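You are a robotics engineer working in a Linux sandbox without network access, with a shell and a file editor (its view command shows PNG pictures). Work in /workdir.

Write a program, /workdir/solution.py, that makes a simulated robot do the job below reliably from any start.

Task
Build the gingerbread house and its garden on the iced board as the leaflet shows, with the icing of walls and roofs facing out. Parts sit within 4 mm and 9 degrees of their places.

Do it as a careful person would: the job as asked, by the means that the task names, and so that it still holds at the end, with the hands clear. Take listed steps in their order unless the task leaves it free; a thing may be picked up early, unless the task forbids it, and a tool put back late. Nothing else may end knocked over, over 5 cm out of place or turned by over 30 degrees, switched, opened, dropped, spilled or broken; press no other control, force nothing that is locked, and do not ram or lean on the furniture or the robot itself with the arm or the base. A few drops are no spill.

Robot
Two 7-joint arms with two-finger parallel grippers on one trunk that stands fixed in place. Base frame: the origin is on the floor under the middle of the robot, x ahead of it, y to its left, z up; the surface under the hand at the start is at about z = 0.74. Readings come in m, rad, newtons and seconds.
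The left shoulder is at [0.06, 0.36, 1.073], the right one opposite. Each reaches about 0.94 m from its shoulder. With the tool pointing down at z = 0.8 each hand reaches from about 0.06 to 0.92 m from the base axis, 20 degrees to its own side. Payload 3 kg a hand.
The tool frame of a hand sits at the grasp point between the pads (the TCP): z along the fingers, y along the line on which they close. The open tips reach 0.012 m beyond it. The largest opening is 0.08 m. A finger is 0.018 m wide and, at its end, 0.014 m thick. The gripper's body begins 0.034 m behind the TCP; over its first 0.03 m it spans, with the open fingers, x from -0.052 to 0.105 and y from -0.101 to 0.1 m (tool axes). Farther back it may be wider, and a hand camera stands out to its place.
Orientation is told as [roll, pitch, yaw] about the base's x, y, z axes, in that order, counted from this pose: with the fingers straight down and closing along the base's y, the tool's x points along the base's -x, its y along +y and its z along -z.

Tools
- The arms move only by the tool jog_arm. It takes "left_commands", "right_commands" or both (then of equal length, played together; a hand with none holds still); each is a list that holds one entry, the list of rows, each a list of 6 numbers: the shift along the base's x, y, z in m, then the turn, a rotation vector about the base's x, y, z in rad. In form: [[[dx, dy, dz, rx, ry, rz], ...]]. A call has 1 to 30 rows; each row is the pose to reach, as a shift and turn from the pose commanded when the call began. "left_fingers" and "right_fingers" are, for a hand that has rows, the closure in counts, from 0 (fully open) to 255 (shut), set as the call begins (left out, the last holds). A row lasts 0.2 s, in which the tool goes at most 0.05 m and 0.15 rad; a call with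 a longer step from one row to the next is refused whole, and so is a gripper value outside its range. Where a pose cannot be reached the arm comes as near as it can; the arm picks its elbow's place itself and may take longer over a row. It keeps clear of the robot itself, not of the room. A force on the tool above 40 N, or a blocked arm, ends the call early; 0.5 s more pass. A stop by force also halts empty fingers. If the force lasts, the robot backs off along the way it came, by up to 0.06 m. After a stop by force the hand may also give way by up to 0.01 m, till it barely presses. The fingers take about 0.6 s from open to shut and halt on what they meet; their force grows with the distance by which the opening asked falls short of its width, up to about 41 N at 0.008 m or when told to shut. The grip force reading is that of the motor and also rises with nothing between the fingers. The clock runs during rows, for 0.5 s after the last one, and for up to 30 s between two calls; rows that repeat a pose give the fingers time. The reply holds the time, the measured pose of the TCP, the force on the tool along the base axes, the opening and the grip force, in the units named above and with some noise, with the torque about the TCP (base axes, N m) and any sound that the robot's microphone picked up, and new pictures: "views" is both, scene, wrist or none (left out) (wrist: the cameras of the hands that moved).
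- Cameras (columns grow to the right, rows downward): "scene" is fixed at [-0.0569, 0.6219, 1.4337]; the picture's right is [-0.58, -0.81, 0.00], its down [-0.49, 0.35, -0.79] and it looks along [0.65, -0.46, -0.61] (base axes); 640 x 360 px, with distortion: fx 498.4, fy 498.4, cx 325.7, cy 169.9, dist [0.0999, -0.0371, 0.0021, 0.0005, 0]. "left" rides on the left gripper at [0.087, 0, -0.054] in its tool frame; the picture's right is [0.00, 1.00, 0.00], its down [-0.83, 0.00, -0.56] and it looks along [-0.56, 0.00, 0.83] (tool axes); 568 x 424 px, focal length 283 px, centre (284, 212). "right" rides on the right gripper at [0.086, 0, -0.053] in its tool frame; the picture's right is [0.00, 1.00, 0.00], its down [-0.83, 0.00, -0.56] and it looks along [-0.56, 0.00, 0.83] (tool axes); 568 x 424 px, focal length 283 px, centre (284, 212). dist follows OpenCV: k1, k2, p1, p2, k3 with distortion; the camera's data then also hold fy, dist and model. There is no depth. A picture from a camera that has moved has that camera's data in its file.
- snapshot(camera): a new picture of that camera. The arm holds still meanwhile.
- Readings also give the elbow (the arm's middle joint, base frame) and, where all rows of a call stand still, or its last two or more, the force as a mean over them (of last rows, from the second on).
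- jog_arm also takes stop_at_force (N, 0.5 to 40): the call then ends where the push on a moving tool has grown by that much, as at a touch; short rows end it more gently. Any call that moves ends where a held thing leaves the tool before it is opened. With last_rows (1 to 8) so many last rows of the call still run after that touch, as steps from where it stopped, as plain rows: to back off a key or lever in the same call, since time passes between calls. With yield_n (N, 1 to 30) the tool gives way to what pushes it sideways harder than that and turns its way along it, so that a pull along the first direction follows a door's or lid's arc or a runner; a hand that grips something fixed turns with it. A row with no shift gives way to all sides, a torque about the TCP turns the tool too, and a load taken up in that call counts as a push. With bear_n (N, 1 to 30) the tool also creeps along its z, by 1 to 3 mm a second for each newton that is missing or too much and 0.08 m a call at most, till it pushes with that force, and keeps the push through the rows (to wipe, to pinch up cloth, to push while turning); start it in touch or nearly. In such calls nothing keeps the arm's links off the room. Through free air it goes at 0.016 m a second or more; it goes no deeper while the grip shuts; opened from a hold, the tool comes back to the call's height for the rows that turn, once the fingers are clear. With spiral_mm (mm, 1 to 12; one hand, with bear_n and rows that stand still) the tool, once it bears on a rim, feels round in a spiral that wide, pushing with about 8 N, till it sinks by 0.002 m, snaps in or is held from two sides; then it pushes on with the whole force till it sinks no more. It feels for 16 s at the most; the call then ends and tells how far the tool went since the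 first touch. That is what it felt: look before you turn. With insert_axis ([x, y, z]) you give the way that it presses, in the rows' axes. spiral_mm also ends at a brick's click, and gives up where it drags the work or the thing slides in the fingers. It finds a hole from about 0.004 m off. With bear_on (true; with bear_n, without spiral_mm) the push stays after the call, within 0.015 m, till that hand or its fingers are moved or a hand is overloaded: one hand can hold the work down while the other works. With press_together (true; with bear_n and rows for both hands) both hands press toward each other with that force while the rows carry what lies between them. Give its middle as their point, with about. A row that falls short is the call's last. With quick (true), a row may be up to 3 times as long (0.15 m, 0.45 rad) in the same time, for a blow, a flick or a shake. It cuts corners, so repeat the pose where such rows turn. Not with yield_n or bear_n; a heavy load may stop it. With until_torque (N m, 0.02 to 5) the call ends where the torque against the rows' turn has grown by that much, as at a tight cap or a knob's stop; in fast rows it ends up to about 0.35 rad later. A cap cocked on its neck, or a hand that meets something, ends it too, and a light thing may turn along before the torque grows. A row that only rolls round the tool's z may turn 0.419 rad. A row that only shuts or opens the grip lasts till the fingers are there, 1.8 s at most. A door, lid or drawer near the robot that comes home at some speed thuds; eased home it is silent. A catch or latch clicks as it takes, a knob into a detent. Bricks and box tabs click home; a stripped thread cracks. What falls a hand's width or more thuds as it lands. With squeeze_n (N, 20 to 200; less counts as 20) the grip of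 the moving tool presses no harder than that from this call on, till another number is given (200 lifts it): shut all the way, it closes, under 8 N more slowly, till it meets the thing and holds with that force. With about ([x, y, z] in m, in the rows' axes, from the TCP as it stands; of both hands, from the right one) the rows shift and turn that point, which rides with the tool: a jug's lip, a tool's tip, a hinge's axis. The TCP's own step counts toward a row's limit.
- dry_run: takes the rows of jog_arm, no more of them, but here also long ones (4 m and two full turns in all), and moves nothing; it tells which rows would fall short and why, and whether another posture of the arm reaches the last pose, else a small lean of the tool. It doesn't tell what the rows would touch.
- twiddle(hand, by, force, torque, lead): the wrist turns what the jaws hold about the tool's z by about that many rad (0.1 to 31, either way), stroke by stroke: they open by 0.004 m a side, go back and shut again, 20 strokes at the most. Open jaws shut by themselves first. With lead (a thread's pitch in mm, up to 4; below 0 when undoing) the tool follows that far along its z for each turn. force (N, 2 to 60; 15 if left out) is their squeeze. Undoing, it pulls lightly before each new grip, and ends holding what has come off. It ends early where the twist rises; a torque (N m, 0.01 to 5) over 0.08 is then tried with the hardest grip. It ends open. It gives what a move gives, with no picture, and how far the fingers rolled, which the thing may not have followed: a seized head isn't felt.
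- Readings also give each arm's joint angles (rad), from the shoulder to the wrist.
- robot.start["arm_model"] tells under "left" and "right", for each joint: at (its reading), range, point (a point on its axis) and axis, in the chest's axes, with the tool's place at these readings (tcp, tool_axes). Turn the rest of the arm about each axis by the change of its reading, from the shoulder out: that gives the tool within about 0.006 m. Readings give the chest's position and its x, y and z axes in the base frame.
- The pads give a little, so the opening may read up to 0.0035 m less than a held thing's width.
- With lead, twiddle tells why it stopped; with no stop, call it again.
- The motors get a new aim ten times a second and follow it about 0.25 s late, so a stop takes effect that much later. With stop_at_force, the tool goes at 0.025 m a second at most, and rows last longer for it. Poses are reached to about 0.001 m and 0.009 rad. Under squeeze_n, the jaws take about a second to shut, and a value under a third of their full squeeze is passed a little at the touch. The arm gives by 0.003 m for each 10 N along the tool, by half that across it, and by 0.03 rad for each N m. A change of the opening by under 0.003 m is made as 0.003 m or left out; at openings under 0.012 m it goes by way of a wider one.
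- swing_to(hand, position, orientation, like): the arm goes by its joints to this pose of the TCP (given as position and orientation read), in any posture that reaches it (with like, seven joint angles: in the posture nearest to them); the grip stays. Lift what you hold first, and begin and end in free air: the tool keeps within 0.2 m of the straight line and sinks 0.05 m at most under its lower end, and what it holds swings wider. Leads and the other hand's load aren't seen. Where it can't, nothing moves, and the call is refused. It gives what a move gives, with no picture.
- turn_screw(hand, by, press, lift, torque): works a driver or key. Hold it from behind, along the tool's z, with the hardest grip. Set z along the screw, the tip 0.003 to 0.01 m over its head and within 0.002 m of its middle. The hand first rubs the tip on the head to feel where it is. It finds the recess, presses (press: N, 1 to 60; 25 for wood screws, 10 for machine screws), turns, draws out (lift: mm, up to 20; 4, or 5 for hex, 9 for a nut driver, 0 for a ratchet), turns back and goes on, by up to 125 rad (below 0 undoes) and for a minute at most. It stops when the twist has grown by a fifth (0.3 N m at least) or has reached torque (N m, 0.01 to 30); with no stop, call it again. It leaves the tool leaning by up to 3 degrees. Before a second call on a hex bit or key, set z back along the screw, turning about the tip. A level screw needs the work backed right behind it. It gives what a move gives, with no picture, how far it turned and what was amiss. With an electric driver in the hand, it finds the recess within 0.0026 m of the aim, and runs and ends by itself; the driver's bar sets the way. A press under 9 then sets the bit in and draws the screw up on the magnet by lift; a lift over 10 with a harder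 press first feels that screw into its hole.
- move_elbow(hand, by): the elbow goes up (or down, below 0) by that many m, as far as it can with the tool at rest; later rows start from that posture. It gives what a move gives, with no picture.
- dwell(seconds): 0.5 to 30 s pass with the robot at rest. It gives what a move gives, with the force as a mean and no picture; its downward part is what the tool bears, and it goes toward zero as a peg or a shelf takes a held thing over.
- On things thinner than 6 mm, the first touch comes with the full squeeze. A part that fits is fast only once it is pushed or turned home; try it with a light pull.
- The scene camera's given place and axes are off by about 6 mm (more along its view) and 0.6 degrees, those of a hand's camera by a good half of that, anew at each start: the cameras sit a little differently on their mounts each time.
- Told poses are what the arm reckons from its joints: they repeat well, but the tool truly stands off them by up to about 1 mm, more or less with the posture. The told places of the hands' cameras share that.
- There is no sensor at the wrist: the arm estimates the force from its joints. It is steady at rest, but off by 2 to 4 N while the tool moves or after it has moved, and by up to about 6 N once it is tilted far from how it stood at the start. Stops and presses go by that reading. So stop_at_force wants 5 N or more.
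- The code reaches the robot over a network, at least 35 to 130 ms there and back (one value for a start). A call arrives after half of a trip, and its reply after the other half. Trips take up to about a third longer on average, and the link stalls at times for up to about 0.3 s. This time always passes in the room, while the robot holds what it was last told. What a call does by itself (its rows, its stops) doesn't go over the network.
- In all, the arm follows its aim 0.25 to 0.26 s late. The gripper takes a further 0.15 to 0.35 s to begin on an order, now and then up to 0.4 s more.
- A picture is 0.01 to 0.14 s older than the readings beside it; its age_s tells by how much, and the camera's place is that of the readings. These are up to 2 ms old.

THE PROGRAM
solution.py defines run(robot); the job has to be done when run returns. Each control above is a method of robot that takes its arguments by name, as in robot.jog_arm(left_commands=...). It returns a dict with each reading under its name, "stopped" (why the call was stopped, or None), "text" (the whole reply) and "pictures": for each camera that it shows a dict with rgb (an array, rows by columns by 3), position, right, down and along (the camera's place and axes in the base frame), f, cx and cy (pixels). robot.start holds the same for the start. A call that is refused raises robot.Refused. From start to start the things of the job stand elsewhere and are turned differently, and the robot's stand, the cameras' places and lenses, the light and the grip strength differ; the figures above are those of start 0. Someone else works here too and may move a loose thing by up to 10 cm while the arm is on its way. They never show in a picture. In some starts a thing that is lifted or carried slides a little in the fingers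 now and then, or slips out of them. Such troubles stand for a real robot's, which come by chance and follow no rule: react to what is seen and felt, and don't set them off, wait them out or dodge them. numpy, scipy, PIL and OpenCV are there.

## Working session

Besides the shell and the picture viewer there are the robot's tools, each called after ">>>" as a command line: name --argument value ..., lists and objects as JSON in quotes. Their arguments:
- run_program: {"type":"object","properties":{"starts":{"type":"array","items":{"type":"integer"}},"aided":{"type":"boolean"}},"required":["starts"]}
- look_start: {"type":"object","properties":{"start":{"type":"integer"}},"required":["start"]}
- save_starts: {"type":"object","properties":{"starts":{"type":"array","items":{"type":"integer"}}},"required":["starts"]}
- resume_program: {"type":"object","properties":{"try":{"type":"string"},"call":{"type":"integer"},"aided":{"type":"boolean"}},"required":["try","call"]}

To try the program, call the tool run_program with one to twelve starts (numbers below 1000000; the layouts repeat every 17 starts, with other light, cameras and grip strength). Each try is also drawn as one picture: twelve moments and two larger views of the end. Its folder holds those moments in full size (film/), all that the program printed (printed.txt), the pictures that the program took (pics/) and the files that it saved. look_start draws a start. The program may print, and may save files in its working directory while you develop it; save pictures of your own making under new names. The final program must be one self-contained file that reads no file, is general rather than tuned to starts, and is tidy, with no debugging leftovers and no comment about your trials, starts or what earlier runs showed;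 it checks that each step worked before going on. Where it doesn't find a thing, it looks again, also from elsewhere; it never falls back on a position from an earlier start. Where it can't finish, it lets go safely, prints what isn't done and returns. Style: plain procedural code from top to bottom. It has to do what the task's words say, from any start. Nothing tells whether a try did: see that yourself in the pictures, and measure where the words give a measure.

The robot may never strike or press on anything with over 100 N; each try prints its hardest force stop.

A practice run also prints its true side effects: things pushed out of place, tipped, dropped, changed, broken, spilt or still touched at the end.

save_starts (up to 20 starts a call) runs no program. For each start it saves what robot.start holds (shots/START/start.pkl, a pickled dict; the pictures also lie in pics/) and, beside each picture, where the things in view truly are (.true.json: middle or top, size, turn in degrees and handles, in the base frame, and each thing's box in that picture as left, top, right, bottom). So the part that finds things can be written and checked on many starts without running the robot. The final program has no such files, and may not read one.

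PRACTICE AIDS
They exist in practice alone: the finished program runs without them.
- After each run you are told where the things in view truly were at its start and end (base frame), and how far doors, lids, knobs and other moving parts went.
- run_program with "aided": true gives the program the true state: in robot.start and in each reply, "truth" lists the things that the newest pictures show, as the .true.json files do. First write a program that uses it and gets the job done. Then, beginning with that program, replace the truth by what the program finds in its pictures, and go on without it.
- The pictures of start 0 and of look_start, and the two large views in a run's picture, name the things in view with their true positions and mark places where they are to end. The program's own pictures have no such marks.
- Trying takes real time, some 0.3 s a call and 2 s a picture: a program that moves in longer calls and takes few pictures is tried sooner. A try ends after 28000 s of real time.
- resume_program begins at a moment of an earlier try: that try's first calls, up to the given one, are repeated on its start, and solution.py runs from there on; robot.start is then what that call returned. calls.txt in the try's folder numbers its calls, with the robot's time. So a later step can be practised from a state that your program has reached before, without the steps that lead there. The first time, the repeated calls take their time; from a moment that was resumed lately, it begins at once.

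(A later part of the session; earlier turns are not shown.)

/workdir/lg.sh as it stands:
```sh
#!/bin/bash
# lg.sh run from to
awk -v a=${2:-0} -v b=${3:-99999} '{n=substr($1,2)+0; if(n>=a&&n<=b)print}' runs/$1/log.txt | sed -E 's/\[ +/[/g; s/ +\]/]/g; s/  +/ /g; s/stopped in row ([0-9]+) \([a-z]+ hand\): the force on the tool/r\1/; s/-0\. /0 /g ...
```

```bash
cd /workdir && ls runs/023_start127 | head -30; ls runs/023_start127 | wc -l; grep -n -i "trouble\|no way\|slip\|force\|PLAN" runs/023_start127/log.txt | head -80 | cut -c1-220
```

```text
calls.txt
d0068_calib.pkl
d0068_plan.pkl
d0068_table.pkl
d0074_grip.pkl
d0085_held.pkl
d0089_held.pkl
d0092_held.pkl
d0096_placed.pkl
d0096_plan.pkl
d0104_grip.pkl
d0115_held.pkl
d0118_held.pkl
d0122_held.pkl
d0126_placed.pkl
d0126_plan.pkl
d0131_grip.pkl
d0143_held.pkl
d0147_held.pkl
d0152_held.pkl
d0156_placed.pkl
d0156_plan.pkl
d0165_grip.pkl
d0175_held.pkl
d0178_held.pkl
d0182_held.pkl
d0186_placed.pkl
d0186_plan.pkl
d0196_grip.pkl
d0204_trouble.pkl
149
8:[68 108s] PLAN side wall 6s l w6 p[-9  0 71] z[ 0.   -0.5  -0.87] c0.6 g7.5 s0.0 > l w6 p[-9  0 71] z[-0.5   0.   -0.87] c0.7 g8.0 s0.0 GOAL
17:[96 179s] PLAN side wall 4s r w6 p[10  0 73] z[-0.    0.26 -0.97] c0.8 g5.4 s0.0 > r w6 p[10  0 73] z[-0.26  0.   -0.97] c0.8 g8.0 s0.0 GOAL
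26:[126 229s] PLAN window gable 3s r w6 p[ 2  0 84] z[-0.   -0.5  -0.87] c0.2 g8.0 s0.0 > r w6 p[ 2  0 84] z[-0.    0.5  -0.87] c0.4 g8.0 s0.0 GOAL
35:[156 284s] PLAN door gable 3s l w6 p[ 0  0 83] z[ 0. -0. -1.] c0.0 g8.0 s0.0 > l w6 p[ 0  0 83] z[-0.  0. -1.] c0.0 g8.0 s0.0 GOAL
44:[186 341s] PLAN door 2s l w6 p[-13   0  38] z[-0.06 -0.7  -0.71] c1.5 g5.8 s0.0 > l w6 p[-13   0  38] z[ 0.58  0.41 -0.71] c1.9 g5.6 s0.0 GOAL
49:[204 379s] TROUBLE the door slipped out of the left hand s0.76 n120
53:[240 453s] PLAN door 1s None
59:[240 453s] PLAN door 17s None
68:[291 592s] PLAN door 21s None
74:[291 592s] PLAN door 37s None
82:[339 721s] PLAN door 4s None
88:[339 721s] PLAN door 26s None
93:[378 836s] PLAN door 17s None
99:[378 836s] PLAN door 37s r w25 p[  0 -12   7] z[ 0.62  0.33 -0.71] c4.8 g0.9 s0.0 > MEET l w25 p[ 0 11 32] z[-0.02 -1.    0.08] c3.2 g6.0 s0.0[0.54 0.08 0.93]
100:[382 878s] TROUBLE the right hand finds no way s0.92 n720
102:[382 878s] PLAN door 17s None
108:[382 878s] PLAN door 37s r w25 p[  0 -12   7] z[ 0.62  0.33 -0.71] c5.8 g0.9 s0.0 > MEET l w25 p[ 0 11 32] z[-0.49 -0.87 -0.09] c3.2 g6.0 s0.0[ 0.51 -0.28  0.92]
109:[382 878s] TROUBLE the right hand finds no way s0.92 n720
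111:[382 878s] PLAN door 17s None
117:[382 878s] PLAN door 38s r w25 p[  0 -12   7] z[ 0.62  0.33 -0.71] c6.8 g0.9 s0.0 > MEET l w25 p[ 0 11 32] z[-0.33 -0.93 -0.18] c3.2 g6.0 s0.0[ 0.52 -0.24  0.97]
118:[382 878s] TROUBLE the right hand finds no way s0.92 n720
120:[382 878s] PLAN door 16s None
126:[382 878s] PLAN door 38s r w25 p[  0 -12   7] z[ 0.62  0.33 -0.71] c7.8 g0.9 s0.0 > MEET l w25 p[ 0 11 32] z[-0.18 -0.94 -0.3 ] c3.2 g6.0 s0.0[ 0.51 -0.26  0.97]
127:[382 878s] TROUBLE the right hand finds no way s0.92 n720
129:[382 878s] PLAN door 17s None
135:[382 878s] PLAN door 43s r w25 p[  0 -12   7] z[ 0.62  0.33 -0.71] c8.8 g0.9 s0.0 > MEET l w25 p[ 0 11 32] z[-0.13 -0.96 -0.24] c3.2 g6.0 s0.0[ 0.55 -0.26  0.92]
136:[382 878s] TROUBLE the right hand finds no way s0.92 n720
138:[382 878s] PLAN door 18s None
144:[382 878s] PLAN door 42s r w25 p[  0 -12   7] z[ 0.62  0.33 -0.71] c9.8 g0.9 s0.0 > MEET l w25 p[ 0 11 32] z[ 0.05 -0.99  0.13] c3.2 g6.0 s0.0[0.54 0.08 0.91]
145:[382 878s] TROUBLE the right hand finds no way s0.92 n720
147:[382 878s] PLAN door 17s None
153:[382 878s] PLAN door 42s r w25 p[  0 -12   7] z[ 0.62  0.33 -0.71] c10.8 g0.9 s0.0 > MEET l w25 p[ 0 11 32] z[-0.2  -0.96  0.21] c3.2 g6.0 s0.0[0.53 0.28 0.98]
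154:[382 878s] TROUBLE the right hand finds no way s0.92 n720
156:[382 878s] PLAN door 17s None
162:[382 878s] PLAN door 37s r w25 p[  0 -12   7] z[ 0.62  0.33 -0.71] c11.8 g0.9 s0.0 > MEET l w25 p[ 0 11 32] z[ 0.07 -0.98  0.21] c3.2 g6.0 s0.0[0.53 0.14 0.97]
163:[382 878s] TROUBLE the right hand finds no way s0.92 n720
165:[382 878s] PLAN door 16s None
171:[382 878s] PLAN door 37s r w25 p[  0 -12   7] z[ 0.62  0.33 -0.71] c12.8 g0.9 s0.0 > MEET l w25 p[ 0 11 32] z[-0.29 -0.94  0.18] c3.2 g6.0 s0.0[0.53 0.22 0.99]
172:[382 878s] TROUBLE the right hand finds no way s0.92 n720
174:[382 878s] PLAN door 16s None
180:[382 878s] PLAN door 39s r w25 p[  0 -12   7] z[ 0.62  0.33 -0.71] c13.8 g0.9 s0.0 > MEET l w25 p[ 0 11 32] z[-0.17 -0.98  0.08] c3.2 g6.0 s0.0[0.52 0.18 0.95]
181:[382 878s] TROUBLE the right hand finds no way s0.92 n720
183:[382 878s] PLAN door 16s None
189:[382 878s] PLAN door 37s r w25 p[  0 -12   7] z[ 0.62  0.33 -0.71] c14.8 g0.9 s0.0 > MEET l w25 p[ 0 11 32] z[-0.32 -0.91 -0.27] c3.2 g6.0 s0.0[ 0.56 -0.09  0.94]
190:[382 878s] TROUBLE the right hand finds no way s0.92 n720
192:[382 878s] PLAN door 16s None
198:[382 878s] PLAN door 37s r w25 p[  0 -12   7] z[ 0.62  0.33 -0.71] c15.8 g0.9 s0.0 > MEET l w25 p[ 0 11 32] z[-0.19 -0.98  0.06] c3.2 g6.0 s0.0[ 0.53 -0.14  0.95]
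199:[382 878s] TROUBLE the right hand finds no way s0.92 n720
201:[382 878s] PLAN roof 1s l w21 p[ -3 -17  33] z[-0.24  0.1  -0.97] c0.9 g7.7 s0.0 > l w21 p[ -3 -17  33] z[-0.23 -0.59 -0.77] c1.1 g8.0 s0.0 GOAL
204:[392 924s]   STOP left stopped in row 1 (left hand): the force on the tool passed its limit a F [1.1, -0.6, 0.2] at [0.5022, 0.3144, 0.7613]
211:[408 945s] PLAN roof 1s l w21 p[  0 -17  35] z[ 0.25  0.07 -0.97] c0.9 g7.7 s0.0 > l w21 p[  0 -17  35] z[-0.    0.5  -0.87] c1.0 g8.0 s0.0 GOAL
220:[436 994s] PLAN roof 1s l w21 p[  0 -18  31] z[ 0. -0. -1.] c0.8 g8.0 s0.0 > l w21 p[  0 -18  31] z[-0.  0. -1.] c0.8 g8.0 s0.0 GOAL
229:[461 1029s] PLAN roof 1s l w21 p[  0 -18  31] z[-0.    0.02 -1.  ] c0.8 g8.0 s0.0 > l w21 p[  0 -18  31] z[-0.  0. -1.] c0.8 g8.0 s0.0 GOAL
238:[488 1065s] PLAN ridge 4s l w6 p[ 9  0 36] z[-0. -0. -1.] c1.0 g8.0 s0.0 > l w6 p[ 9  0 36] z[-0.  0. -1.] c1.2 g3.6 s0.0 GOAL
247:[514 1105s] PLAN chimney 1s l w27 p[ 0 -1 34] z[-0.16  0.21 -0.97] c0.1 g8.0 s0.0 > l w27 p[ 0 -1 34] z[-0.26  0.   -0.97] c0.2 g8.0 s0.0 GOAL
256:[538 1145s] PLAN tall fir foot 3s l w6 p[ 0  0 74] z[-0.  0. -1.] c0.3 g8.0 s0.0 > l w6 p[ 0  0 74] z[-0.  0. -1.] c0.3 g8.0 s0.0 GOAL
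265:[564 1191s] PLAN short fir foot 2s r w6 p[11  0 33] z[-0.    0.5  -0.87] c0.5 g8.0 s0.0 > r w6 p[11  0 33] z[-0.    0.5  -0.87] c0.7 g8.0 s0.0 GOAL
274:[593 1240s] PLAN tall fir tip 2s l w37 p[ 0  0 64] z[-0.  0. -1.] c1.2 g8.0 s0.0 > l w37 p[ 0  0 64] z[-0.  0. -1.] c1.2 g8.0 s0.0 GOAL
283:[621 1298s] PLAN short fir tip 2s r w32 p[ 0  0 48] z[-0.  0. -1.] c1.3 g8.0 s0.0 > r w32 p[ 0  0 48] z[-0.  0. -1.] c1.3 g6.6 s0.0 GOAL
293:[651 1349s] PLAN red gumdrop 5s l w17 p[ 0  3 21] z[-0.45 -0.55 -0.71] c1.1 g7.4 s0.0 > l w17 p[ 0  3 21] z[ 0.67  0.22 -0.71] c2.4 g4.0 s0.5 GOAL
303:[688 1428s] PLAN red gumdrop 3s r w17 p[ 0  2 22] z[-0.48  0.12 -0.87] c1.1 g4.9 s0.0 > r w17 p[ 0  2 22] z[ 0.47 -0.15 -0.87] c2.6 g5.3 s0.5 GOAL
314:[726 1514s] PLAN yellow gumdrop 5s r w17 p[ 0 -5 23] z[-0.  0. -1.] c1.2 g8.0 s0.0 > r w17 p[ 0 -5 23] z[-0.  0. -1.] c1.3 g4.5 s0.0 GOAL
326:[771 1599s] PLAN yellow gumdrop 4s l w17 p[ 0  0 23] z[-0.  0. -1.] c1.2 g8.0 s0.0 > l w17 p[ 0  0 23] z[-0.  0. -1.] c1.5 g4.0 s0.0 GOAL
335:[802 1658s] PLAN fence 4s r w6 p[-2  0 29] z[ 0.   -0.26 -0.97] c0.2 g8.0 s0.0 > r w6 p[-2  0 29] z[-0.   -0.26 -0.97] c0.3 g6.9 s0.0 GOAL
344:[833 1715s] PLAN fence 3s r w6 p[ 2  0 29] z[-0.    0.26 -0.97] c0.3 g8.0 s0.0 > r w6 p[ 2  0 29] z[-0.    0.26 -0.97] c0.7 g8.0 s0.0 GOAL
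```

```bash
cd /workdir && cat src/z_main.py src/g_plan.py
```

```text
# ---------------------------------------------------------------------------------------------------
# The job
# ---------------------------------------------------------------------------------------------------

LEGS = 16                         # how many moves are spent on one step at the most


class Stuck(Trouble):
    """No move toward a step was found."""


def new_job(robot):
    """All that the program knows, at the start."""
    def each_hand(make):
        return {hand: make(hand) for hand in HANDS}

    start = robot.start
    job = SimpleNamespace(robot=robot, reading=start, random=np.random.default_rng(1), table=0.74,
                          board=None, leaflet=None, fixtures=[], overview=[], doubts=[], watching=None,
                          parts=[dict(kind=step["kind"], shape=SHAPES[step["kind"]], pose=None) for step in STEPS],
                          held=dict.fromkeys(HANDS), in_hand={}, width={}, sag={},
                          setbacks=each_hand(lambda hand: []), arms=each_hand(lambda hand: read_arm(start, hand)),
                          mount=dict.fromkeys(HANDS, np.eye(4)), offset=dict.fromkeys(HANDS, np.zeros(3)),
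                          bias=dict.fromkeys(HANDS, np.zeros(3)), balance=dict.fromkeys(HANDS, (1, 1, 1)))
    job.aim = each_hand(lambda hand: tool_pose(job, hand))
    job.lens = each_hand(lambda hand: inverse(job.aim[hand]) @ make_view(start["pictures"][hand])["told"])
    return job


def goal_on_supports(job, step):
    """The step's goal, shifted toward where the parts that it rests on truly stand."""
    goal = job.board["pose"] @ step["pose"]
    mouth = goal[:3, 3] + step["rise"] * UP / 2
    offsets = [np.zeros(3)]
    for support in [each for each in STEPS if each["name"] in step["rests_on"]]:
        part = part_in_place(job, support)
        meant = nearest_twin(part["shape"], part["pose"], job.board["pose"] @ support["pose"])
        offsets += [carry(part["pose"] @ inverse(meant), mouth) - mouth] * 2
    return shifted(goal, np.mean(offsets, 0) * (1, 1, 0))


def done_steps(job):
    """The parts that are in place on all that they need, by the names of their steps."""
    done = {}
    for step in STEPS:
        part = part_in_place(job, step)
        if part and step["needs"] <= set(done):
            done[step["name"]] = part
    return done


def ready_steps(job):
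    """The steps that are not done, but could be."""
    done = set(done_steps(job))
    return [step for step in STEPS if step["name"] not in done and step["needs"] <= done]


def is_stray(job, part):
    """Whether a spare part lies on the board, but not next to a place that is ready for it."""
    return floor_height(job, middle_of(part)) > job.table and not any(
        misfit(part["shape"], part["pose"], job.board["pose"] @ step["pose"])[0] < 8 * MM
        for step in ready_steps(job) if step["kind"] == part["kind"])


def spare_parts(job):
    return [part for part in resting_parts(job) if not among(part, done_steps(job).values())]


def next_move(job, step):
    """The part to move for this step, and its stops. What lies astray on the board is cleared off first."""
    goal, spare = goal_on_supports(job, step), spare_parts(job)
    held = [part for part in job.held.values() if part]
    strays = sorted((part for part in spare if is_stray(job, part)), key=lambda part: -middle_of(part)[2])
    fitting = sorted((part for part in spare if part["kind"] == step["kind"]),
                     key=lambda part: np.linalg.norm(middle_of(part) - goal[:3, 3]))
    if not held + strays + fitting:
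        raise Stuck(f"no {step['kind']} was found")
    part = (held + strays + fitting)[0]
    if part["kind"] == step["kind"] and all(stray is part for stray in strays):
        return part, goal_stops(part["shape"], goal, step["rise"])
    return part, waiting_stops(job, part, surroundings(job, [part]))


def look_after(job, part, lost):
    """Looks over the place where the part was last, once the hands are empty."""
    place = np.r_[middle_of(part)[:2], floor_height(job, middle_of(part)) + 0.02]
    if lost:
        part["pose"] = None
    find_parts(job, [place])


def make_room(job, part, stops):
    """Where no way leads to the stops: sets a neighbour aside, or brings the part out to a better place."""
    other, plan = clearing_plan(job, part, stops, spare_parts(job))
    if plan:
        return carry_out(job, other, plan)
    if all_holds(job, grips_of(part["shape"]), stops, surroundings(job, [part])):
        plan = find_plan(job, part, other_stops(job, part))
        if plan:
            return carry_out(job, part, plan)
        part["cornered"] = part.get("cornered", 0) + 1
        ways = [(rough_plan, carry_out), (pushing_plan, push)]
        for planner, mover in ways if part["cornered"] % 3 else ways[::-1]:
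            plan = planner(job, part)
            if plan:
                return mover(job, part, plan) and look_after(job, part, True)
    look_after(job, part, False)
    raise Stuck(f"no way was found to move the {part['kind']}")


def carry_out(job, part, plan):
    """Moves the part by the plan, and gives whether that went well. If something may have moved, it looks again."""
    try:
        move_part(job, part, plan)
    except Trouble as trouble:
        print(trouble)
        holders = [hand for hand in HANDS if job.held[hand]]
        if not (isinstance(trouble, Blocked) or holders and sees_load(job, holders[0])):
            empty_hands(job)
            look_after(job, part, bool(holders) or isinstance(trouble, Dropped))
        return False
    return True


def work_on(job, step):
    """One move toward the step."""
    holding = any(job.held.values())
    if missing_parts(job) and not holding:
        find_parts(job, [job.board["pose"][:3, 3]])
    part, stops = next_move(job, step)
    plan = find_plan(job, part, stops) or holding and find_plan(job, part, other_stops(job, part))
    if plan:
        carry_out(job, part, plan)
    elif holding:
        empty_hands(job)
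        look_after(job, part, True)
    else:
        make_room(job, part, stops)


def empty_hands(job):
    for hand in HANDS:
        if job.held[hand]:
            set_down(job, hand)


def clear_hands(job):
    for hand in HANDS + HANDS[:1]:
        park(job, hand)


def build(job):
    """Works through the leaflet's steps in their order, and goes back to any that has come undone."""
    legs = dict.fromkeys([step["name"] for step in STEPS], 0)
    looked_over = False
    while True:
        steps = [step for step in ready_steps(job) if legs[step["name"]] < LEGS]
        try:
            if job.doubts:
                find_parts(job, [job.doubts.pop(0)])
            elif steps:
                legs[steps[0]["name"]] += 1
                looked_over = False
                work_on(job, steps[0])
            elif looked_over:
                return
            else:
                looked_over = True
                looks = (-80, 35), (-25, 35), (10, 70)
                glance_over(job, look_around(job, job.board["pose"][:3, 3] + 0.03 * UP, looks, 0.26), 0.4)
        except Trouble as trouble:
            print(trouble)
            if isinstance(trouble, Stuck):
                legs[steps[0]["name"]] += 4


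def run(robot):
    job = new_job(robot)
    for stages in ((survey, build), (empty_hands,), (clear_hands,)):
        try:
            for stage in stages:
                stage(job)
        except Trouble as trouble:
            print(trouble)
    undone = [step["name"] for step in STEPS if not (job.board and step["name"] in done_steps(job))]
    print("Not done: " + ", ".join(undone) if undone else "The house and its garden are built.")
# ---------------------------------------------------------------------------------------------------
# Choosing grips. A grip is the tool's pose in the part's frame. A stop is a pose of the part in which
# it is taken up or let go. A hold is a hand with a grip, at a stop.
# ---------------------------------------------------------------------------------------------------

STAND_OFF = 55 * MM               # how far back along the fingers a hand waits and looks before it grips
SPARE = 12 * MM                   # how much wider than the part the fingers open to take it
RELEASE = 7 * MM                  # and to let it go
HOVER = 20 * MM                   # how far a carried part stays above the height from which it goes straight down
AWKWARD = 6                       # the cost from which a part is rather set down and taken anew
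PAD = np.stack(np.meshgrid(np.linspace(-8, 8, 7), 0, np.linspace(-5, 10, 7)), -1).reshape(-1, 3) * MM


def tool_frames(closing):
    """The tool's rotations that close along this line, one for each way of coming at it."""
    first = unit(np.cross(closing, (0, 1, 0) if abs(closing[1]) < 0.9 else (1, 0, 0)))
    for angle in np.arange(0, 360, 15) * DEG:
        z = np.cos(angle) * first + np.sin(angle) * np.cross(closing, first)
        for y in (closing, -closing):
            yield np.c_[np.cross(y, z), y, z]


def face_grips(shape):
    """Grips on a plate's two faces, with their widths and costs."""
    solid = shape["solids"][0]
    for rotation in tool_frames(np.array([0.0, 1.0, 0.0])):
        local = (shape["skin"] - shape["middle"]) @ rotation
        for side in np.arange(-7, 8) * 9 * MM:
            strip = local[np.abs(local[:, 0] - side) < 6 * MM, 2]
            for depth in (2, 7, 13, 20) if len(strip) else ():
                grip = frame(rotation, shape["middle"] + rotation @ (side, 0, strip.min() + depth * MM))
                cover = np.mean(outline_distance(solid, carry(grip, PAD)) < 0)
                if cover > 0.4:
                    yield grip, 6 * MM, 1.5 * (1 - cover) ** 2 + 0.025 * max(13 - depth, 0) + 25 * abs(grip[0, 3])


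def pinch_grips(shape):
    """Grips on the shape's pinches, with their widths and costs."""
    for a, b in np.array(shape["pinches"]) * MM:
        on_rim = abs(a[1]) < MM and shape["box"][1, 1] < 4 * MM
        for rotation in tool_frames(unit(b - a)):
            depths = [(0, 3), (0, -1), (0, -4.5)] + [(0, -3)] * ("pointed" in shape) + [(-5, -5), (5, -5)] * (not on_rim)
            if on_rim and abs(rotation[1, 2]) > 0.6:
                slant = rotation[1, 0] * np.sign(rotation[1, 2])
                lowest = 10.5 * abs(rotation[1, 2]) + 9 * abs(slant)
                side = -6 * np.sign(slant) * (abs(slant) > 0.1)
                depths.append((side, (2.1 - lowest - side * slant) / abs(rotation[1, 2])))
            for side, depth in depths:
                grip = frame(rotation, (a + b) / 2 + rotation @ (side, 0, depth) * MM)
                lever = np.linalg.norm(np.cross((a + b) / 2 - shape["middle"], rotation[:, 1]))
                cost = 0.8 * on_rim + 0.07 * (3 - depth) + 0.05 * abs(side) + (60 if is_round(shape) else 6) * lever
                yield grip, np.linalg.norm(b - a), cost + 0.4 * ("pointed" in shape and depth < -4)


def pad_inset(points):
    """How far points in the tool's frame lie inside the outline of the pads."""
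    return np.minimum(9 * MM - np.abs(points[:, 0]), 8.25 * MM - np.abs(points[:, 2] - 2.5 * MM))


def pad_width(shape, grip):
    """How wide the shape is between the pads."""
    local = carry(inverse(grip), shape["skin"])
    return np.ptp(local[pad_inset(local) > 0, 1])


def only_pads_touch(shape, grip, width):
    """Whether the hand can come into this grip, and touches the shape there with its pads only."""
    own = gather(-1, [(shape["skin"], 0)])
    return (boxes_clearance(own, grip @ shift(z=1.2 * MM), hand_boxes(width + 2 * MM), MM) > 0.25 * MM
            and boxes_clearance(own, grip @ shift(z=-12 * MM), hand_boxes(width + SPARE), 2 * MM) > MM)


def grips_of(shape):
    """All grips in which the shape sits squarely between the pads."""
    if "grips" not in shape:
        options = list(pinch_grips(shape)) + (list(face_grips(shape)) if shape["plate"] else [])
        shape["grips"] = [SimpleNamespace(grip=grip, width=pad_width(shape, grip) if "soft" in shape else width, cost=cost)
                          for grip, width, cost in options if only_pads_touch(shape, grip, width)]
    return shape["grips"]


def make_stop(rest, rise, spare, cost=0, up=UP, drag=(0, 0, 0), fall=0, lean=0):
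    """A stop. A part may be let go a little over the pose in which it comes to rest, and leaning."""
    return SimpleNamespace(pose=shifted(rest, fall * UP) @ turn(x=lean), rest=rest, rise=rise, up=up,
                           lift=(rise + HOVER) * up, spare=spare, cost=cost, drag=drag)


def source_stops(job, part):
    """The poses in which the resting part can be taken. An upright plate may be tipped a little by the fingers."""
    pose, shape = part["pose"], part["shape"]
    rise = max([10 * MM] + [each["rise"] for each in STEPS if each["kind"] == part["kind"]
                            and np.linalg.norm((job.board["pose"] @ each["pose"] - pose)[:2, 3]) < 0.03])
    if is_round(shape):
        pose = pose @ turn(z=np.arctan2(-pose[2, 0], pose[2, 1]))
        return [make_stop(pose @ twin, rise, SPARE) for twin in shape["twins"]]
    if not (shape["plate"] and pose[2, 2] > 0.93 and pose[2, 3] < job.table + BOARD_HEIGHT - 4 * MM):
        return [make_stop(pose, rise, SPARE)]
    lean = np.arctan2(pose[2, 1], pose[2, 2])
    stops = []
    for angle in np.array([0, -5, 5, -9, 9]) * DEG:
        tipped, change = pose @ turn(x=angle - lean), abs(angle - lean)
        spare = SPARE + 2 * change * shape["box"][1, 2]
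        stops.append(make_stop(tipped, rise, spare, 0.1 * abs(angle) / DEG + 0.02 * change / DEG, tipped[:3, 2]))
    return stops


def dragged_stops(job, part, around):
    """The poses to which a closing finger can slide a part that lies free, and in which it is then taken."""
    shape, stops = part["shape"], []
    lines = np.unique(np.round([unit(np.subtract(b, a)) for a, b in shape["pinches"]], 3), axis=0)
    for stop in source_stops(job, part) if not is_racked(job, part) else ():
        for line in [line for line in lines @ stop.pose[:3, :3].T if abs(line[2]) < 0.1]:
            for length in np.array([-24, -12, 12, 24]) * MM:
                drag = length * unit(line * (1, 1, 0))
                pose = shifted(stop.pose, drag)
                if boxes_clearance(around, shifted(pose, 2 * MM * UP), shape["box"][None]) > 1 * MM:
                    stops.append(make_stop(pose, stop.rise, SPARE + 2 * abs(length), 50 * abs(length), drag=drag))
    return stops


def goal_stops(shape, goal, rise):
    """The poses in which the part may be let go at its goal. A gumdrop may fall the last bit into its hole."""
    falls = (0, 2.5 * MM, 5 * MM) if is_round(shape) else (0,)
    return [make_stop(goal @ twin, rise - fall, RELEASE, 100 * fall + (k > 0 and shape["plate"]), fall=fall)
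            for k, twin in enumerate(shape["twins"]) for fall in falls]


def table_spots(job, count):
    """Random places on the table, to both sides of the board."""
< truncated lines 316-322 >
...()


def groove_stops(shape, grooves, around, cost):
    """Free places where a plate can stand in a groove. A groove is a pose on its floor, and its ends along x."""
    foot, poses = half_foot(shape), []
    for pose, (low, high) in grooves:
        count = np.ceil((high - low - 2 * foot) / 0.03 - 0.01).astype(int) + 1 if high - low > 2 * foot - 0.1 * MM else 0
        poses += [pose @ shift(x=along) @ facing for along in np.linspace(low + foot, high - foot, count)
                  for facing in (np.eye(4), ABOUT_FACE)]
    body = shape["box"][None] + ((0, 0, 10 * MM), (0, 0, 0))
    return [make_stop(pose, SLOT_DEPTH, RELEASE, cost) for pose in poses
            if boxes_clearance(without_floor(around), pose, body) > 1.5 * MM]


def slot_stops(job, part, around):
    """The board's free slots in which a plate can stand for a moment, within reach of both hands."""
    slots = [(job.board["pose"] @ step["pose"], half_foot(SHAPES[step["kind"]]) * np.array([-1, 1]))
             for step in STEPS if SHAPES[step["kind"]]["plate"] and not step["rests_on"]]
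    return groove_stops(part["shape"], slots, around, 2) if part["shape"]["plate"] else []


def waiting_stops(job, part, around):
    """Free places off the board where the part can wait: in the racks for a plate, else on the table.

    A gumdrop that was taken lying can't be turned quite upright over the table. It is let go leaning, and rights itself."""
    shape = part["shape"]
    if shape["plate"]:
        racks = [(rack["pose"] @ shift(z=RACK_FLOOR), rack["shape"]["box"][:, 0] + (5 * MM, -5 * MM))
                 for rack in job.fixtures[2:]]
        return groove_stops(shape, racks, around, 0)
    rest = shape["rests"][0] @ shift(*-shape["middle"])
    poses = np.array([shift(*spot) @ turn(z=job.random.uniform(-np.pi, np.pi)) @ rest for spot in table_spots(job, 120)])
    poses[:, 2, 3] += job.table - lowest_corner(shape, poses)
    costs = [crowding(around, pose, shape) for pose in poses]
    releases = [(0, 0)] + [(3.2 * MM, lean * DEG) for lean in (-20, 20) if is_round(shape)]
    return [make_stop(poses[k], 0, RELEASE, costs[k] + 400 * fall, fall=fall, lean=lean)
            for k in np.argsort(costs)[:40] if costs[k] < 0.75 for fall, lean in releases]


def other_stops(job, part):
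    """The places where the part can wait, but for the one where it is."""
    return [stop for stop in waiting_stops(job, part, surroundings(job, [part]))
            if (np.array(gap_between(stop.rest, part["pose"])) > (0.03, 0.5)).any()]


def crowding(around, pose, shape):
    """From 0, for a shape in the open, to 1, for one that touches something."""
    return 1 - boxes_clearance(without_floor(around), pose, shape["box"][None], 60 * MM) / (60 * MM)


def without_floor(around):
    return SimpleNamespace(**{**vars(around), "table": -1})


def room_taken(job, hold, shape):
    """Points with margins that mark the room which a hold needs for its hand, its arm and its part."""
    arm, stop = job.arms[hold.hand], hold.stop
    tool = stop.pose @ hold.grip
    tools = np.array([tool, shifted(tool, stop.lift), tool @ shift(z=-STAND_OFF)])
    balls = link_balls(arm, solve_joints(arm, tools, np.tile(hold.joints, (3, 1)))[0])
    groups = [group for pose in tools for group in hand_points(pose, hold.width + stop.spare)]
    return groups + [(carry(shifted(stop.pose, stop.lift), shape["skin"]), 15 * MM), (balls.reshape(-1, 3), LINK_RADIUS)]


def near(around, point, radius):
    keep = np.linalg.norm(around.points - point, axis=1) < radius + around.margins
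    keep[0] = True
    return SimpleNamespace(points=around.points[keep], margins=around.margins[keep], table=around.table, slabs=around.slabs)


def stop_clearance(around, tool, width, stop):
    """The hand's clearance where it takes or leaves a part: on its way in and out, and while it lifts the part."""
    wide, shut = hand_boxes(width + stop.spare), hand_boxes(width)
    tests = [(tool @ shift(z=-back), wide) for back in (0, 12 * MM, 30 * MM, STAND_OFF)]
    tests += [(tool, hand_boxes(width + spare)) for spare in np.arange(SPARE, stop.spare - SPARE, 2 * SPARE)]
    tests += [(shifted(tool, stop.lift * share), shut) for share in (0.25, 0.6, 1)]
    least = np.inf
    for pose, boxes in tests:
        least = min(least, boxes_clearance(around, pose, boxes, 8 * MM))
        if least < -MM:
            break
    return least


def holds_at(job, hand, grips, stops, around, needed=0.6 * MM):
    """For each of the grips that serves at one of the stops, the best such hold, under the grip's number."""
    if not grips or not stops:
        return {}
    tools = (np.array([stop.pose for stop in stops])[:, None] @ np.array([each.grip for each in grips])).reshape(-1, 4, 4)
    at, number = np.divmod(np.arange(len(tools)), len(grips))
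    corners = placed_points(tools, box_corners(hand_boxes(0)))
    askew = np.linalg.norm(np.cross(np.array([stop.drag for stop in stops])[at], tools[:, :3, 1]), axis=1)
    opening = np.array([each.width for each in grips])[number] + np.array([stop.spare for stop in stops])[at]
    keep = np.flatnonzero((tools[:, 2, 2] < 0.1) & (corners[..., 2] > floor_height(job, corners) + needed).all(1)
                          & (askew < 2 * MM) & (opening < FULL_OPENING + SPARE / 2))
    cost, joints = np.full(len(tools), np.inf), np.zeros((len(tools), 7))
    joints[keep], strain = solve_joints(job.arms[hand], tools[keep])
    cost[keep] = np.array([stop.cost for stop in stops])[at[keep]] + 0.6 * strain + 0.7 * (1 + tools[keep, 2, 2])
    for moved in (tools @ shift(z=-STAND_OFF), shifted(tools, np.array([stop.lift for stop in stops])[at])):
        keep = np.flatnonzero(np.isfinite(cost))
        cost[keep] += 0.1 * solve_joints(job.arms[hand], moved[keep], joints[keep])[1]
    cost += setbacks_at(job, hand, tools, 15 * MM)
    zones = [near(around, stop.pose[:3, 3], 0.35) for stop in stops]
    balls = link_balls(job.arms[hand], joints)
    holds, tried = {}, np.zeros(len(grips), int)
    for k in np.argsort(cost)[:np.isfinite(cost).sum()]:
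        g, stop = number[k], stops[at[k]]
        if g in holds and (cost[k] + grips[g].cost > holds[g].cost or tried[g] > 4):
            continue
        gap = stop_clearance(zones[at[k]], tools[k], grips[g].width, stop)
        if gap > needed and links_clearance(zones[at[k]], balls[k]) > 5 * MM:
            tried[g] += 1
            total = cost[k] + grips[g].cost + 1.5 * (1 - gap / (8 * MM)) ** 3 + 1.5 * max(1 - gap / (2.5 * MM), 0)
            if g not in holds or total < holds[g].cost:
                holds[g] = SimpleNamespace(hand=hand, grip=grips[g].grip, width=grips[g].width, cost=total, stop=stop,
                                           joints=joints[k], gap=gap)
    return holds


def all_holds(job, grips, stops, around):
    return [hold for hand in HANDS for hold in holds_at(job, hand, grips, stops, around).values()]


def first_holds(job, part, around):
    """The holds in which the resting part can be taken."""
    grips = grips_of(part["shape"])
    return (all_holds(job, grips, source_stops(job, part), around)
            or all_holds(job, grips, dragged_stops(job, part, around), around))


def hands_fit_together(giver, taker):
    """Whether both hands have room on the part, also while the one comes and the other goes."""
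    if giver.grip[:3, 2] @ taker.grip[:3, 2] > 0.6:
        return False
    for still, moving in ((giver, taker), (taker, giver)):
        around = gather(-1, hand_points(still.grip, still.width + SPARE))
        boxes = hand_boxes(moving.width + SPARE)
        for back, needed in ((0, 3 * MM), (0.02, 3 * MM), (STAND_OFF, HANDS_APART + 3 * MM)):
            if boxes_clearance(around, moving.grip @ shift(z=-back), boxes, needed) < needed:
                return False
    return True


def find_meeting(job, part, giver, taker, around):
    """A pose of the part, low over a free place, at which it can pass from one hold to the other."""
    if not hands_fit_together(giver, taker):
        return None
    shape, count = part["shape"], 6000
    poses = np.tile(np.eye(4), (count, 1, 1))
    poses[:, :3, :3] = Rotation.from_quat(job.random.normal(size=(count, 4))).as_matrix()
    spots = carry(job.board["pose"], job.random.uniform((-0.11, -0.32, 0.04), (0, 0.32, 0.24), (count, 3)))
    poses = shifted(poses, spots) @ shift(*-shape["middle"])
    fingers = {hold.hand: (poses @ hold.grip)[:, :3, 2] for hold in (giver, taker)}
    keep = (np.maximum(fingers["left"][:, 2], fingers["right"][:, 2]) < 0.25) & (fingers["left"][:, 1] < fingers["right"][:, 1])
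    poses, spots = poses[keep], spots[keep]
    standing = around.points[around.points[:, 2] > job.table + BOARD_HEIGHT + 4 * MM][::20]
    crowd = np.exp(-np.sum((spots[:, None, :2] - standing[:, :2]) ** 2, 2) / 0.07 ** 2).max(1, initial=0)
    cost, balls = 4 * (spots[:, 2] - job.table) + crowd, {}
    for hold in (giver, taker):
        joints, strain = solve_joints(job.arms[hold.hand], poses @ hold.grip)
        cost += strain + 0.3 * (1 + fingers[hold.hand][keep, 2])
        cost += 0.3 * solve_joints(job.arms[hold.hand], poses @ hold.grip @ shift(z=-STAND_OFF), joints)[1]
        balls[hold.hand] = link_balls(job.arms[hold.hand], joints)
    for k in np.argsort(cost)[:min(np.isfinite(cost).sum(), 60)]:
        gaps = [boxes_clearance(around, poses[k], shape["box"][None])]
        for hold, other in ((giver, taker), (taker, giver)):
            tool = poses[k] @ hold.grip
            arm = gather(job.table, [(balls[other.hand][k], LINK_RADIUS + 20 * MM)])
            for zone in (around, arm):
                gaps += [boxes_clearance(zone, tool @ shift(z=-back), hand_boxes(FULL_OPENING)) for back in (0, STAND_OFF)]
                gaps.append(links_clearance(zone, balls[hold.hand][k]))
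        if min(gaps) > 20 * MM:
            return poses[k]
    return None


def varied(holds, count):
    """For each hand, that many of its cheapest holds. Those that differ clearly from cheaper ones come first."""
    kept = []
    for hand in HANDS:
        unlike, alike = [], []
        for hold in sorted((hold for hold in holds if hold.hand == hand), key=lambda each: each.cost):
            twin = any((np.abs(other.grip - hold.grip)[:3] < (0.3, 0.3, 0.3, 14 * MM)).all() for other in unlike[:count])
            (alike if twin else unlike).append(hold)
        kept += (unlike + alike)[:count]
    return kept


def carrying(job, starts, stops, around, needed=0.6 * MM):
    """The cheapest plan in which one of the holds takes the part to one of the stops, or None."""
    plans = []
    for hand in HANDS:
        own = [hold for hold in starts if hold.hand == hand]
        for number, last in holds_at(job, hand, own, stops, around, needed).items():
            plans.append(SimpleNamespace(first=own[number], last=last, cost=last.cost))
    return min(plans, key=lambda plan: plan.cost, default=None)


def by_way_of_a_rest(job, part, starts, ends, around, most):
    """The cheapest plan that sets the part down where a last hold can take it up at less than that cost, or None."""
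    plans = []
    for stop in waiting_stops(job, part, around) + slot_stops(job, part, around):
        plan = carrying(job, starts, [stop], around)
        again = plan and carrying(job, ends, source_stops(job, dict(part, pose=stop.rest)), around, 2 * MM)
        if again and again.cost < most:
            plans.append((plan.cost + again.cost, plan))
    return min(plans, key=lambda pair: pair[0])[1] if plans else None


def by_passing(job, part, starts, ends, around):
    """The cheapest plan that passes the part from one of the first holds to one of the last, or None."""
    pairs = sorted(((a, b) for a in starts for b in ends if a.hand != b.hand), key=lambda pair: pair[0].cost + pair[1].cost)
    for giver, taker in pairs:
        meeting = find_meeting(job, part, giver, taker, around)
        if meeting is not None:
            return SimpleNamespace(first=giver, last=None, taker=taker, meeting=meeting)
    return None


def by_passing_twice(job, part, starts, ends, around):
    """A plan that passes the part to a hold from which it can be passed back to one of the last holds, or None."""
    for hand in HANDS:
        givers, takers = [[hold for hold in holds if hold.hand == hand][:12] for holds in (starts, ends)]
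        between = [SimpleNamespace(hand=OTHER[hand], **vars(each)) for each in grips_of(part["shape"])]
        for middle in varied(between, 200) if givers and takers else ():
            if any(hands_fit_together(giver, middle) for giver in givers) and by_passing(job, part, [middle], takers, around):
                plan = by_passing(job, part, givers, [middle], around)
                if plan:
                    return plan
    return None


def find_plan(job, part, stops, without=()):
    """The next leg of the part's way to one of the stops: a first hold, and a last hold or a meeting of the hands."""
    around = surroundings(job, [part, *without])
    grips = grips_of(part["shape"])
    starts = [SimpleNamespace(hand=hand, grip=inverse(job.in_hand[hand]), width=job.width[hand], cost=0)
              for hand in HANDS if job.held[hand] is part]
    needed = -0.5 * MM if starts else 0.6 * MM
    starts = starts or first_holds(job, part, around)
    direct = carrying(job, starts, stops, around, needed)
    if not starts or not stops or (direct and direct.cost < AWKWARD):
        return direct
    ends = varied(all_holds(job, grips, stops, around), 40)
    starts = varied(starts, 25)
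    return (by_way_of_a_rest(job, part, starts, ends, around, direct.cost - 1 if direct else np.inf) or direct
            or by_passing(job, part, starts, ends, around) or by_passing_twice(job, part, starts, ends, around))


def clearing_plan(job, part, stops, spare):
    """Where spare parts are in the part's way: one of them, and a plan that sets it aside. Else None twice."""
    places = np.array([middle_of(part)] + [stop.pose[:3, 3] for stop in stops[:1]])
    others = sorted(((np.linalg.norm(places - middle_of(other), axis=1).min(), k) for k, other in enumerate(spare)
                     if other is not part))
    others = [spare[k] for distance, k in others[:5] if distance < 0.25]
    for count in range(1, len(others) + 1):
        plan = find_plan(job, part, stops, others[:count])
        if plan is None:
            continue
        room = [group for hold in (plan.first, plan.last) if hasattr(hold, "stop")
                for group in room_taken(job, hold, part["shape"])]
        room = gather(-1, room)
        for other in sorted(others[:count], key=lambda each: boxes_clearance(room, each["pose"], each["shape"]["box"][None])):
            aside = [stop for stop in other_stops(job, other)
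                     if boxes_clearance(room, stop.pose, other["shape"]["box"][None]) > 10 * MM]
            plan = find_plan(job, other, aside)
            if plan:
                return other, plan
    return None, None
```

```bash
cd /workdir && ./lg.sh 023_start127 186 392 200 | head -75
```

```text
[186 341s] PLACED door gable s0.75 n460 MOVED from 0.66/5 [0.3 -0.1 -0.][0 -0.1 0.7] TRUE[-1.6 0.2 0.9] y-90 tilt0
[186 341s] STEP door
[186 341s] PLAN door 2s l w6 p[-13 0 38] z[-0.06 -0.7 -0.71] c1.5 g5.8 s0.0 > l w6 p[-13 0 38] z[0.58 0.41 -0.71] c1.9 g5.6 s0.0 GOAL
[195 367s] watch 6s ('[651.9 -153.8 1139.7][-33.8 -154.9 -44.1]', np.float64(0.05))
[196 368s] grip s0.76 c1.0 n120 MOVED from 0.44/2 [1.3 0.4 -0.][-0.4 0.2 1.9] TRUE[-0.2 -0.2 0.7] y-90 tilt0
[200 375s] opening 0.006 w6.0 20.9 F [1.7, -0.5, -0.6]
[204 378s] STOP left stopped in row 5 (left hand): the held thing left the tool; the comman F [0.5, 0.6, 0.0] at [0.5306, -0.301, 0.8384]
[204 379s] TROUBLE the door slipped out of the left hand s0.76 n120
[240 453s] search door s0.95 [548.6 -320.5 743.1][73. -60.3 -61.4]
[240 453s] NEAR [0.53 -0.31 0.76] 3s missing [] 0
[240 453s] STEP door
[240 453s] PLAN door 1s None
[240 453s] try without ['roof'] False
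[240 453s] try without ['roof', 'fence'] False
[240 453s] try without ['roof', 'fence', 'red gumdrop'] False
[240 453s] try without ['roof', 'fence', 'red gumdrop', 'short fir foot'] False
[240 453s] try without ['roof', 'fence', 'red gumdrop', 'short fir foot', 'fence'] False
[240 453s] PLAN door 17s None
[240 453s] ROUGH door 2s l w52 p[4 -11 24] z[0.13 -0.26 -0.96] c2.6 g1.6 s0.0
[246 495s] grip s0.92 c1.0 n120 stay/1 [0.2 -0.6 0.6][0. 0. -0.] TRUE[-1.7 -0.3 -0.1] y-79 tilt90
[249 500s] STOP left stopped in row 1 (left hand): the held thing left the tool; the comman F [-0.2, -0.4, -0.5] at [0.5237, -0.3226, 0.7549]
[249 502s] opening 0.0468 w51.7 17.4 F [-0.2, -0.4, -0.5]
[250 504s] SETDOWN left
[291 592s] search door s0.95 [491.9 418.9 744.6][-89.8 14.1 -11.1]
[291 592s] NEAR [0.5 0.44 0.76] 6s missing [] 0
[291 592s] STEP door
[291 592s] PLAN door 21s None
[291 592s] try without ['chimney'] False
[291 592s] try without ['chimney', 'yellow gumdrop'] False
[291 592s] try without ['chimney', 'yellow gumdrop', 'red gumdrop'] False
[291 592s] try without ['chimney', 'yellow gumdrop', 'red gumdrop', 'roof'] False
[291 592s] try without ['chimney', 'yellow gumdrop', 'red gumdrop', 'roof', 'ridge'] False
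[291 592s] PLAN door 37s None
[291 592s] ROUGH door 1s l w50 p[-5 -10 25] z[-0.1 0.02 -0.99] c2.7 g1.6 s0.0
[298 638s] grip s0.94 c1.0 n120 stay/1 [0.9 -0.1 0.2][0. 0.1 0.] TRUE[0.9 1.9 0.2] y164 tilt90
[301 644s] opening 0.0473 w49.7 4.8 F [0.8, -1.1, -1.1]
[302 646s] SETDOWN left
[339 721s] search door s0.87 [471.3 413. 744.][-84.2 40.7 -38.7]
[339 721s] NEAR [0.49 0.43 0.76] 6s missing [] 0
[339 721s] STEP door
[339 721s] PLAN door 4s None
[339 721s] try without ['chimney'] False
[339 721s] try without ['chimney', 'roof'] False
[339 721s] try without ['chimney', 'roof', 'yellow gumdrop'] False
[339 721s] try without ['chimney', 'roof', 'yellow gumdrop', 'red gumdrop'] False
[339 721s] try without ['chimney', 'roof', 'yellow gumdrop', 'red gumdrop', 'ridge'] False
[339 721s] PLAN door 26s None
[339 721s] PUSH door 2s ('left', 0, '[513.9 469. 755.9][-23.3 -162.1 4.8]', array([-20. , -34.64, 0.]))
[378 836s] search door s0.93 [453. 391.1 744.2][55.8 90.9 89.1]
[378 836s] NEAR [0.47 0.39 0.76] 3s missing [] 0
[378 836s] STEP door
[378 836s] PLAN door 17s None
[378 836s] try without ['roof'] False
[378 836s] try without ['roof', 'chimney'] False
[378 836s] try without ['roof', 'chimney', 'red gumdrop'] False
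[378 836s] try without ['roof', 'chimney', 'red gumdrop', 'yellow gumdrop'] False
[378 836s] try without ['roof', 'chimney', 'red gumdrop', 'yellow gumdrop', 'ridge'] False
[378 836s] PLAN door 37s r w25 p[0 -12 7] z[0.62 0.33 -0.71] c4.8 g0.9 s0.0 > MEET l w25 p[0 11 32] z[-0.02 -1. 0.08] c3.2 g6.0 s0.0[0.54 0.08 0.93]
[382 878s] TROUBLE the right hand finds no way s0.92 n720
[382 878s] STEP door
[382 878s] PLAN door 17s None
[382 878s] try without ['roof'] False
[382 878s] try without ['roof', 'chimney'] False
[382 878s] try without ['roof', 'chimney', 'red gumdrop'] False
[382 878s] try without ['roof', 'chimney', 'red gumdrop', 'yellow gumdrop'] False
[382 878s] try without ['roof', 'chimney', 'red gumdrop', 'yellow gumdrop', 'ridge'] False
[382 878s] PLAN door 37s r w25 p[0 -12 7] z[0.62 0.33 -0.71] c5.8 g0.9 s0.0 > MEET l w25 p[0 11 32] z[-0.49 -0.87 -0.09] c3.2 g6.0 s0.0[0.51 -0.28 0.92]
[382 878s] TROUBLE the right hand finds no way s0.92 n720
[382 878s] STEP door
[382 878s] PLAN door 17s None
[382 878s] try without ['roof'] False
[382 878s] try without ['roof', 'chimney'] False
[382 878s] try without ['roof', 'chimney', 'red gumdrop'] False
[382 878s] try without ['roof', 'chimney', 'red gumdrop', 'yellow gumdrop'] False
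[382 878s] try without ['roof', 'chimney', 'red gumdrop', 'yellow gumdrop', 'ridge'] False
```

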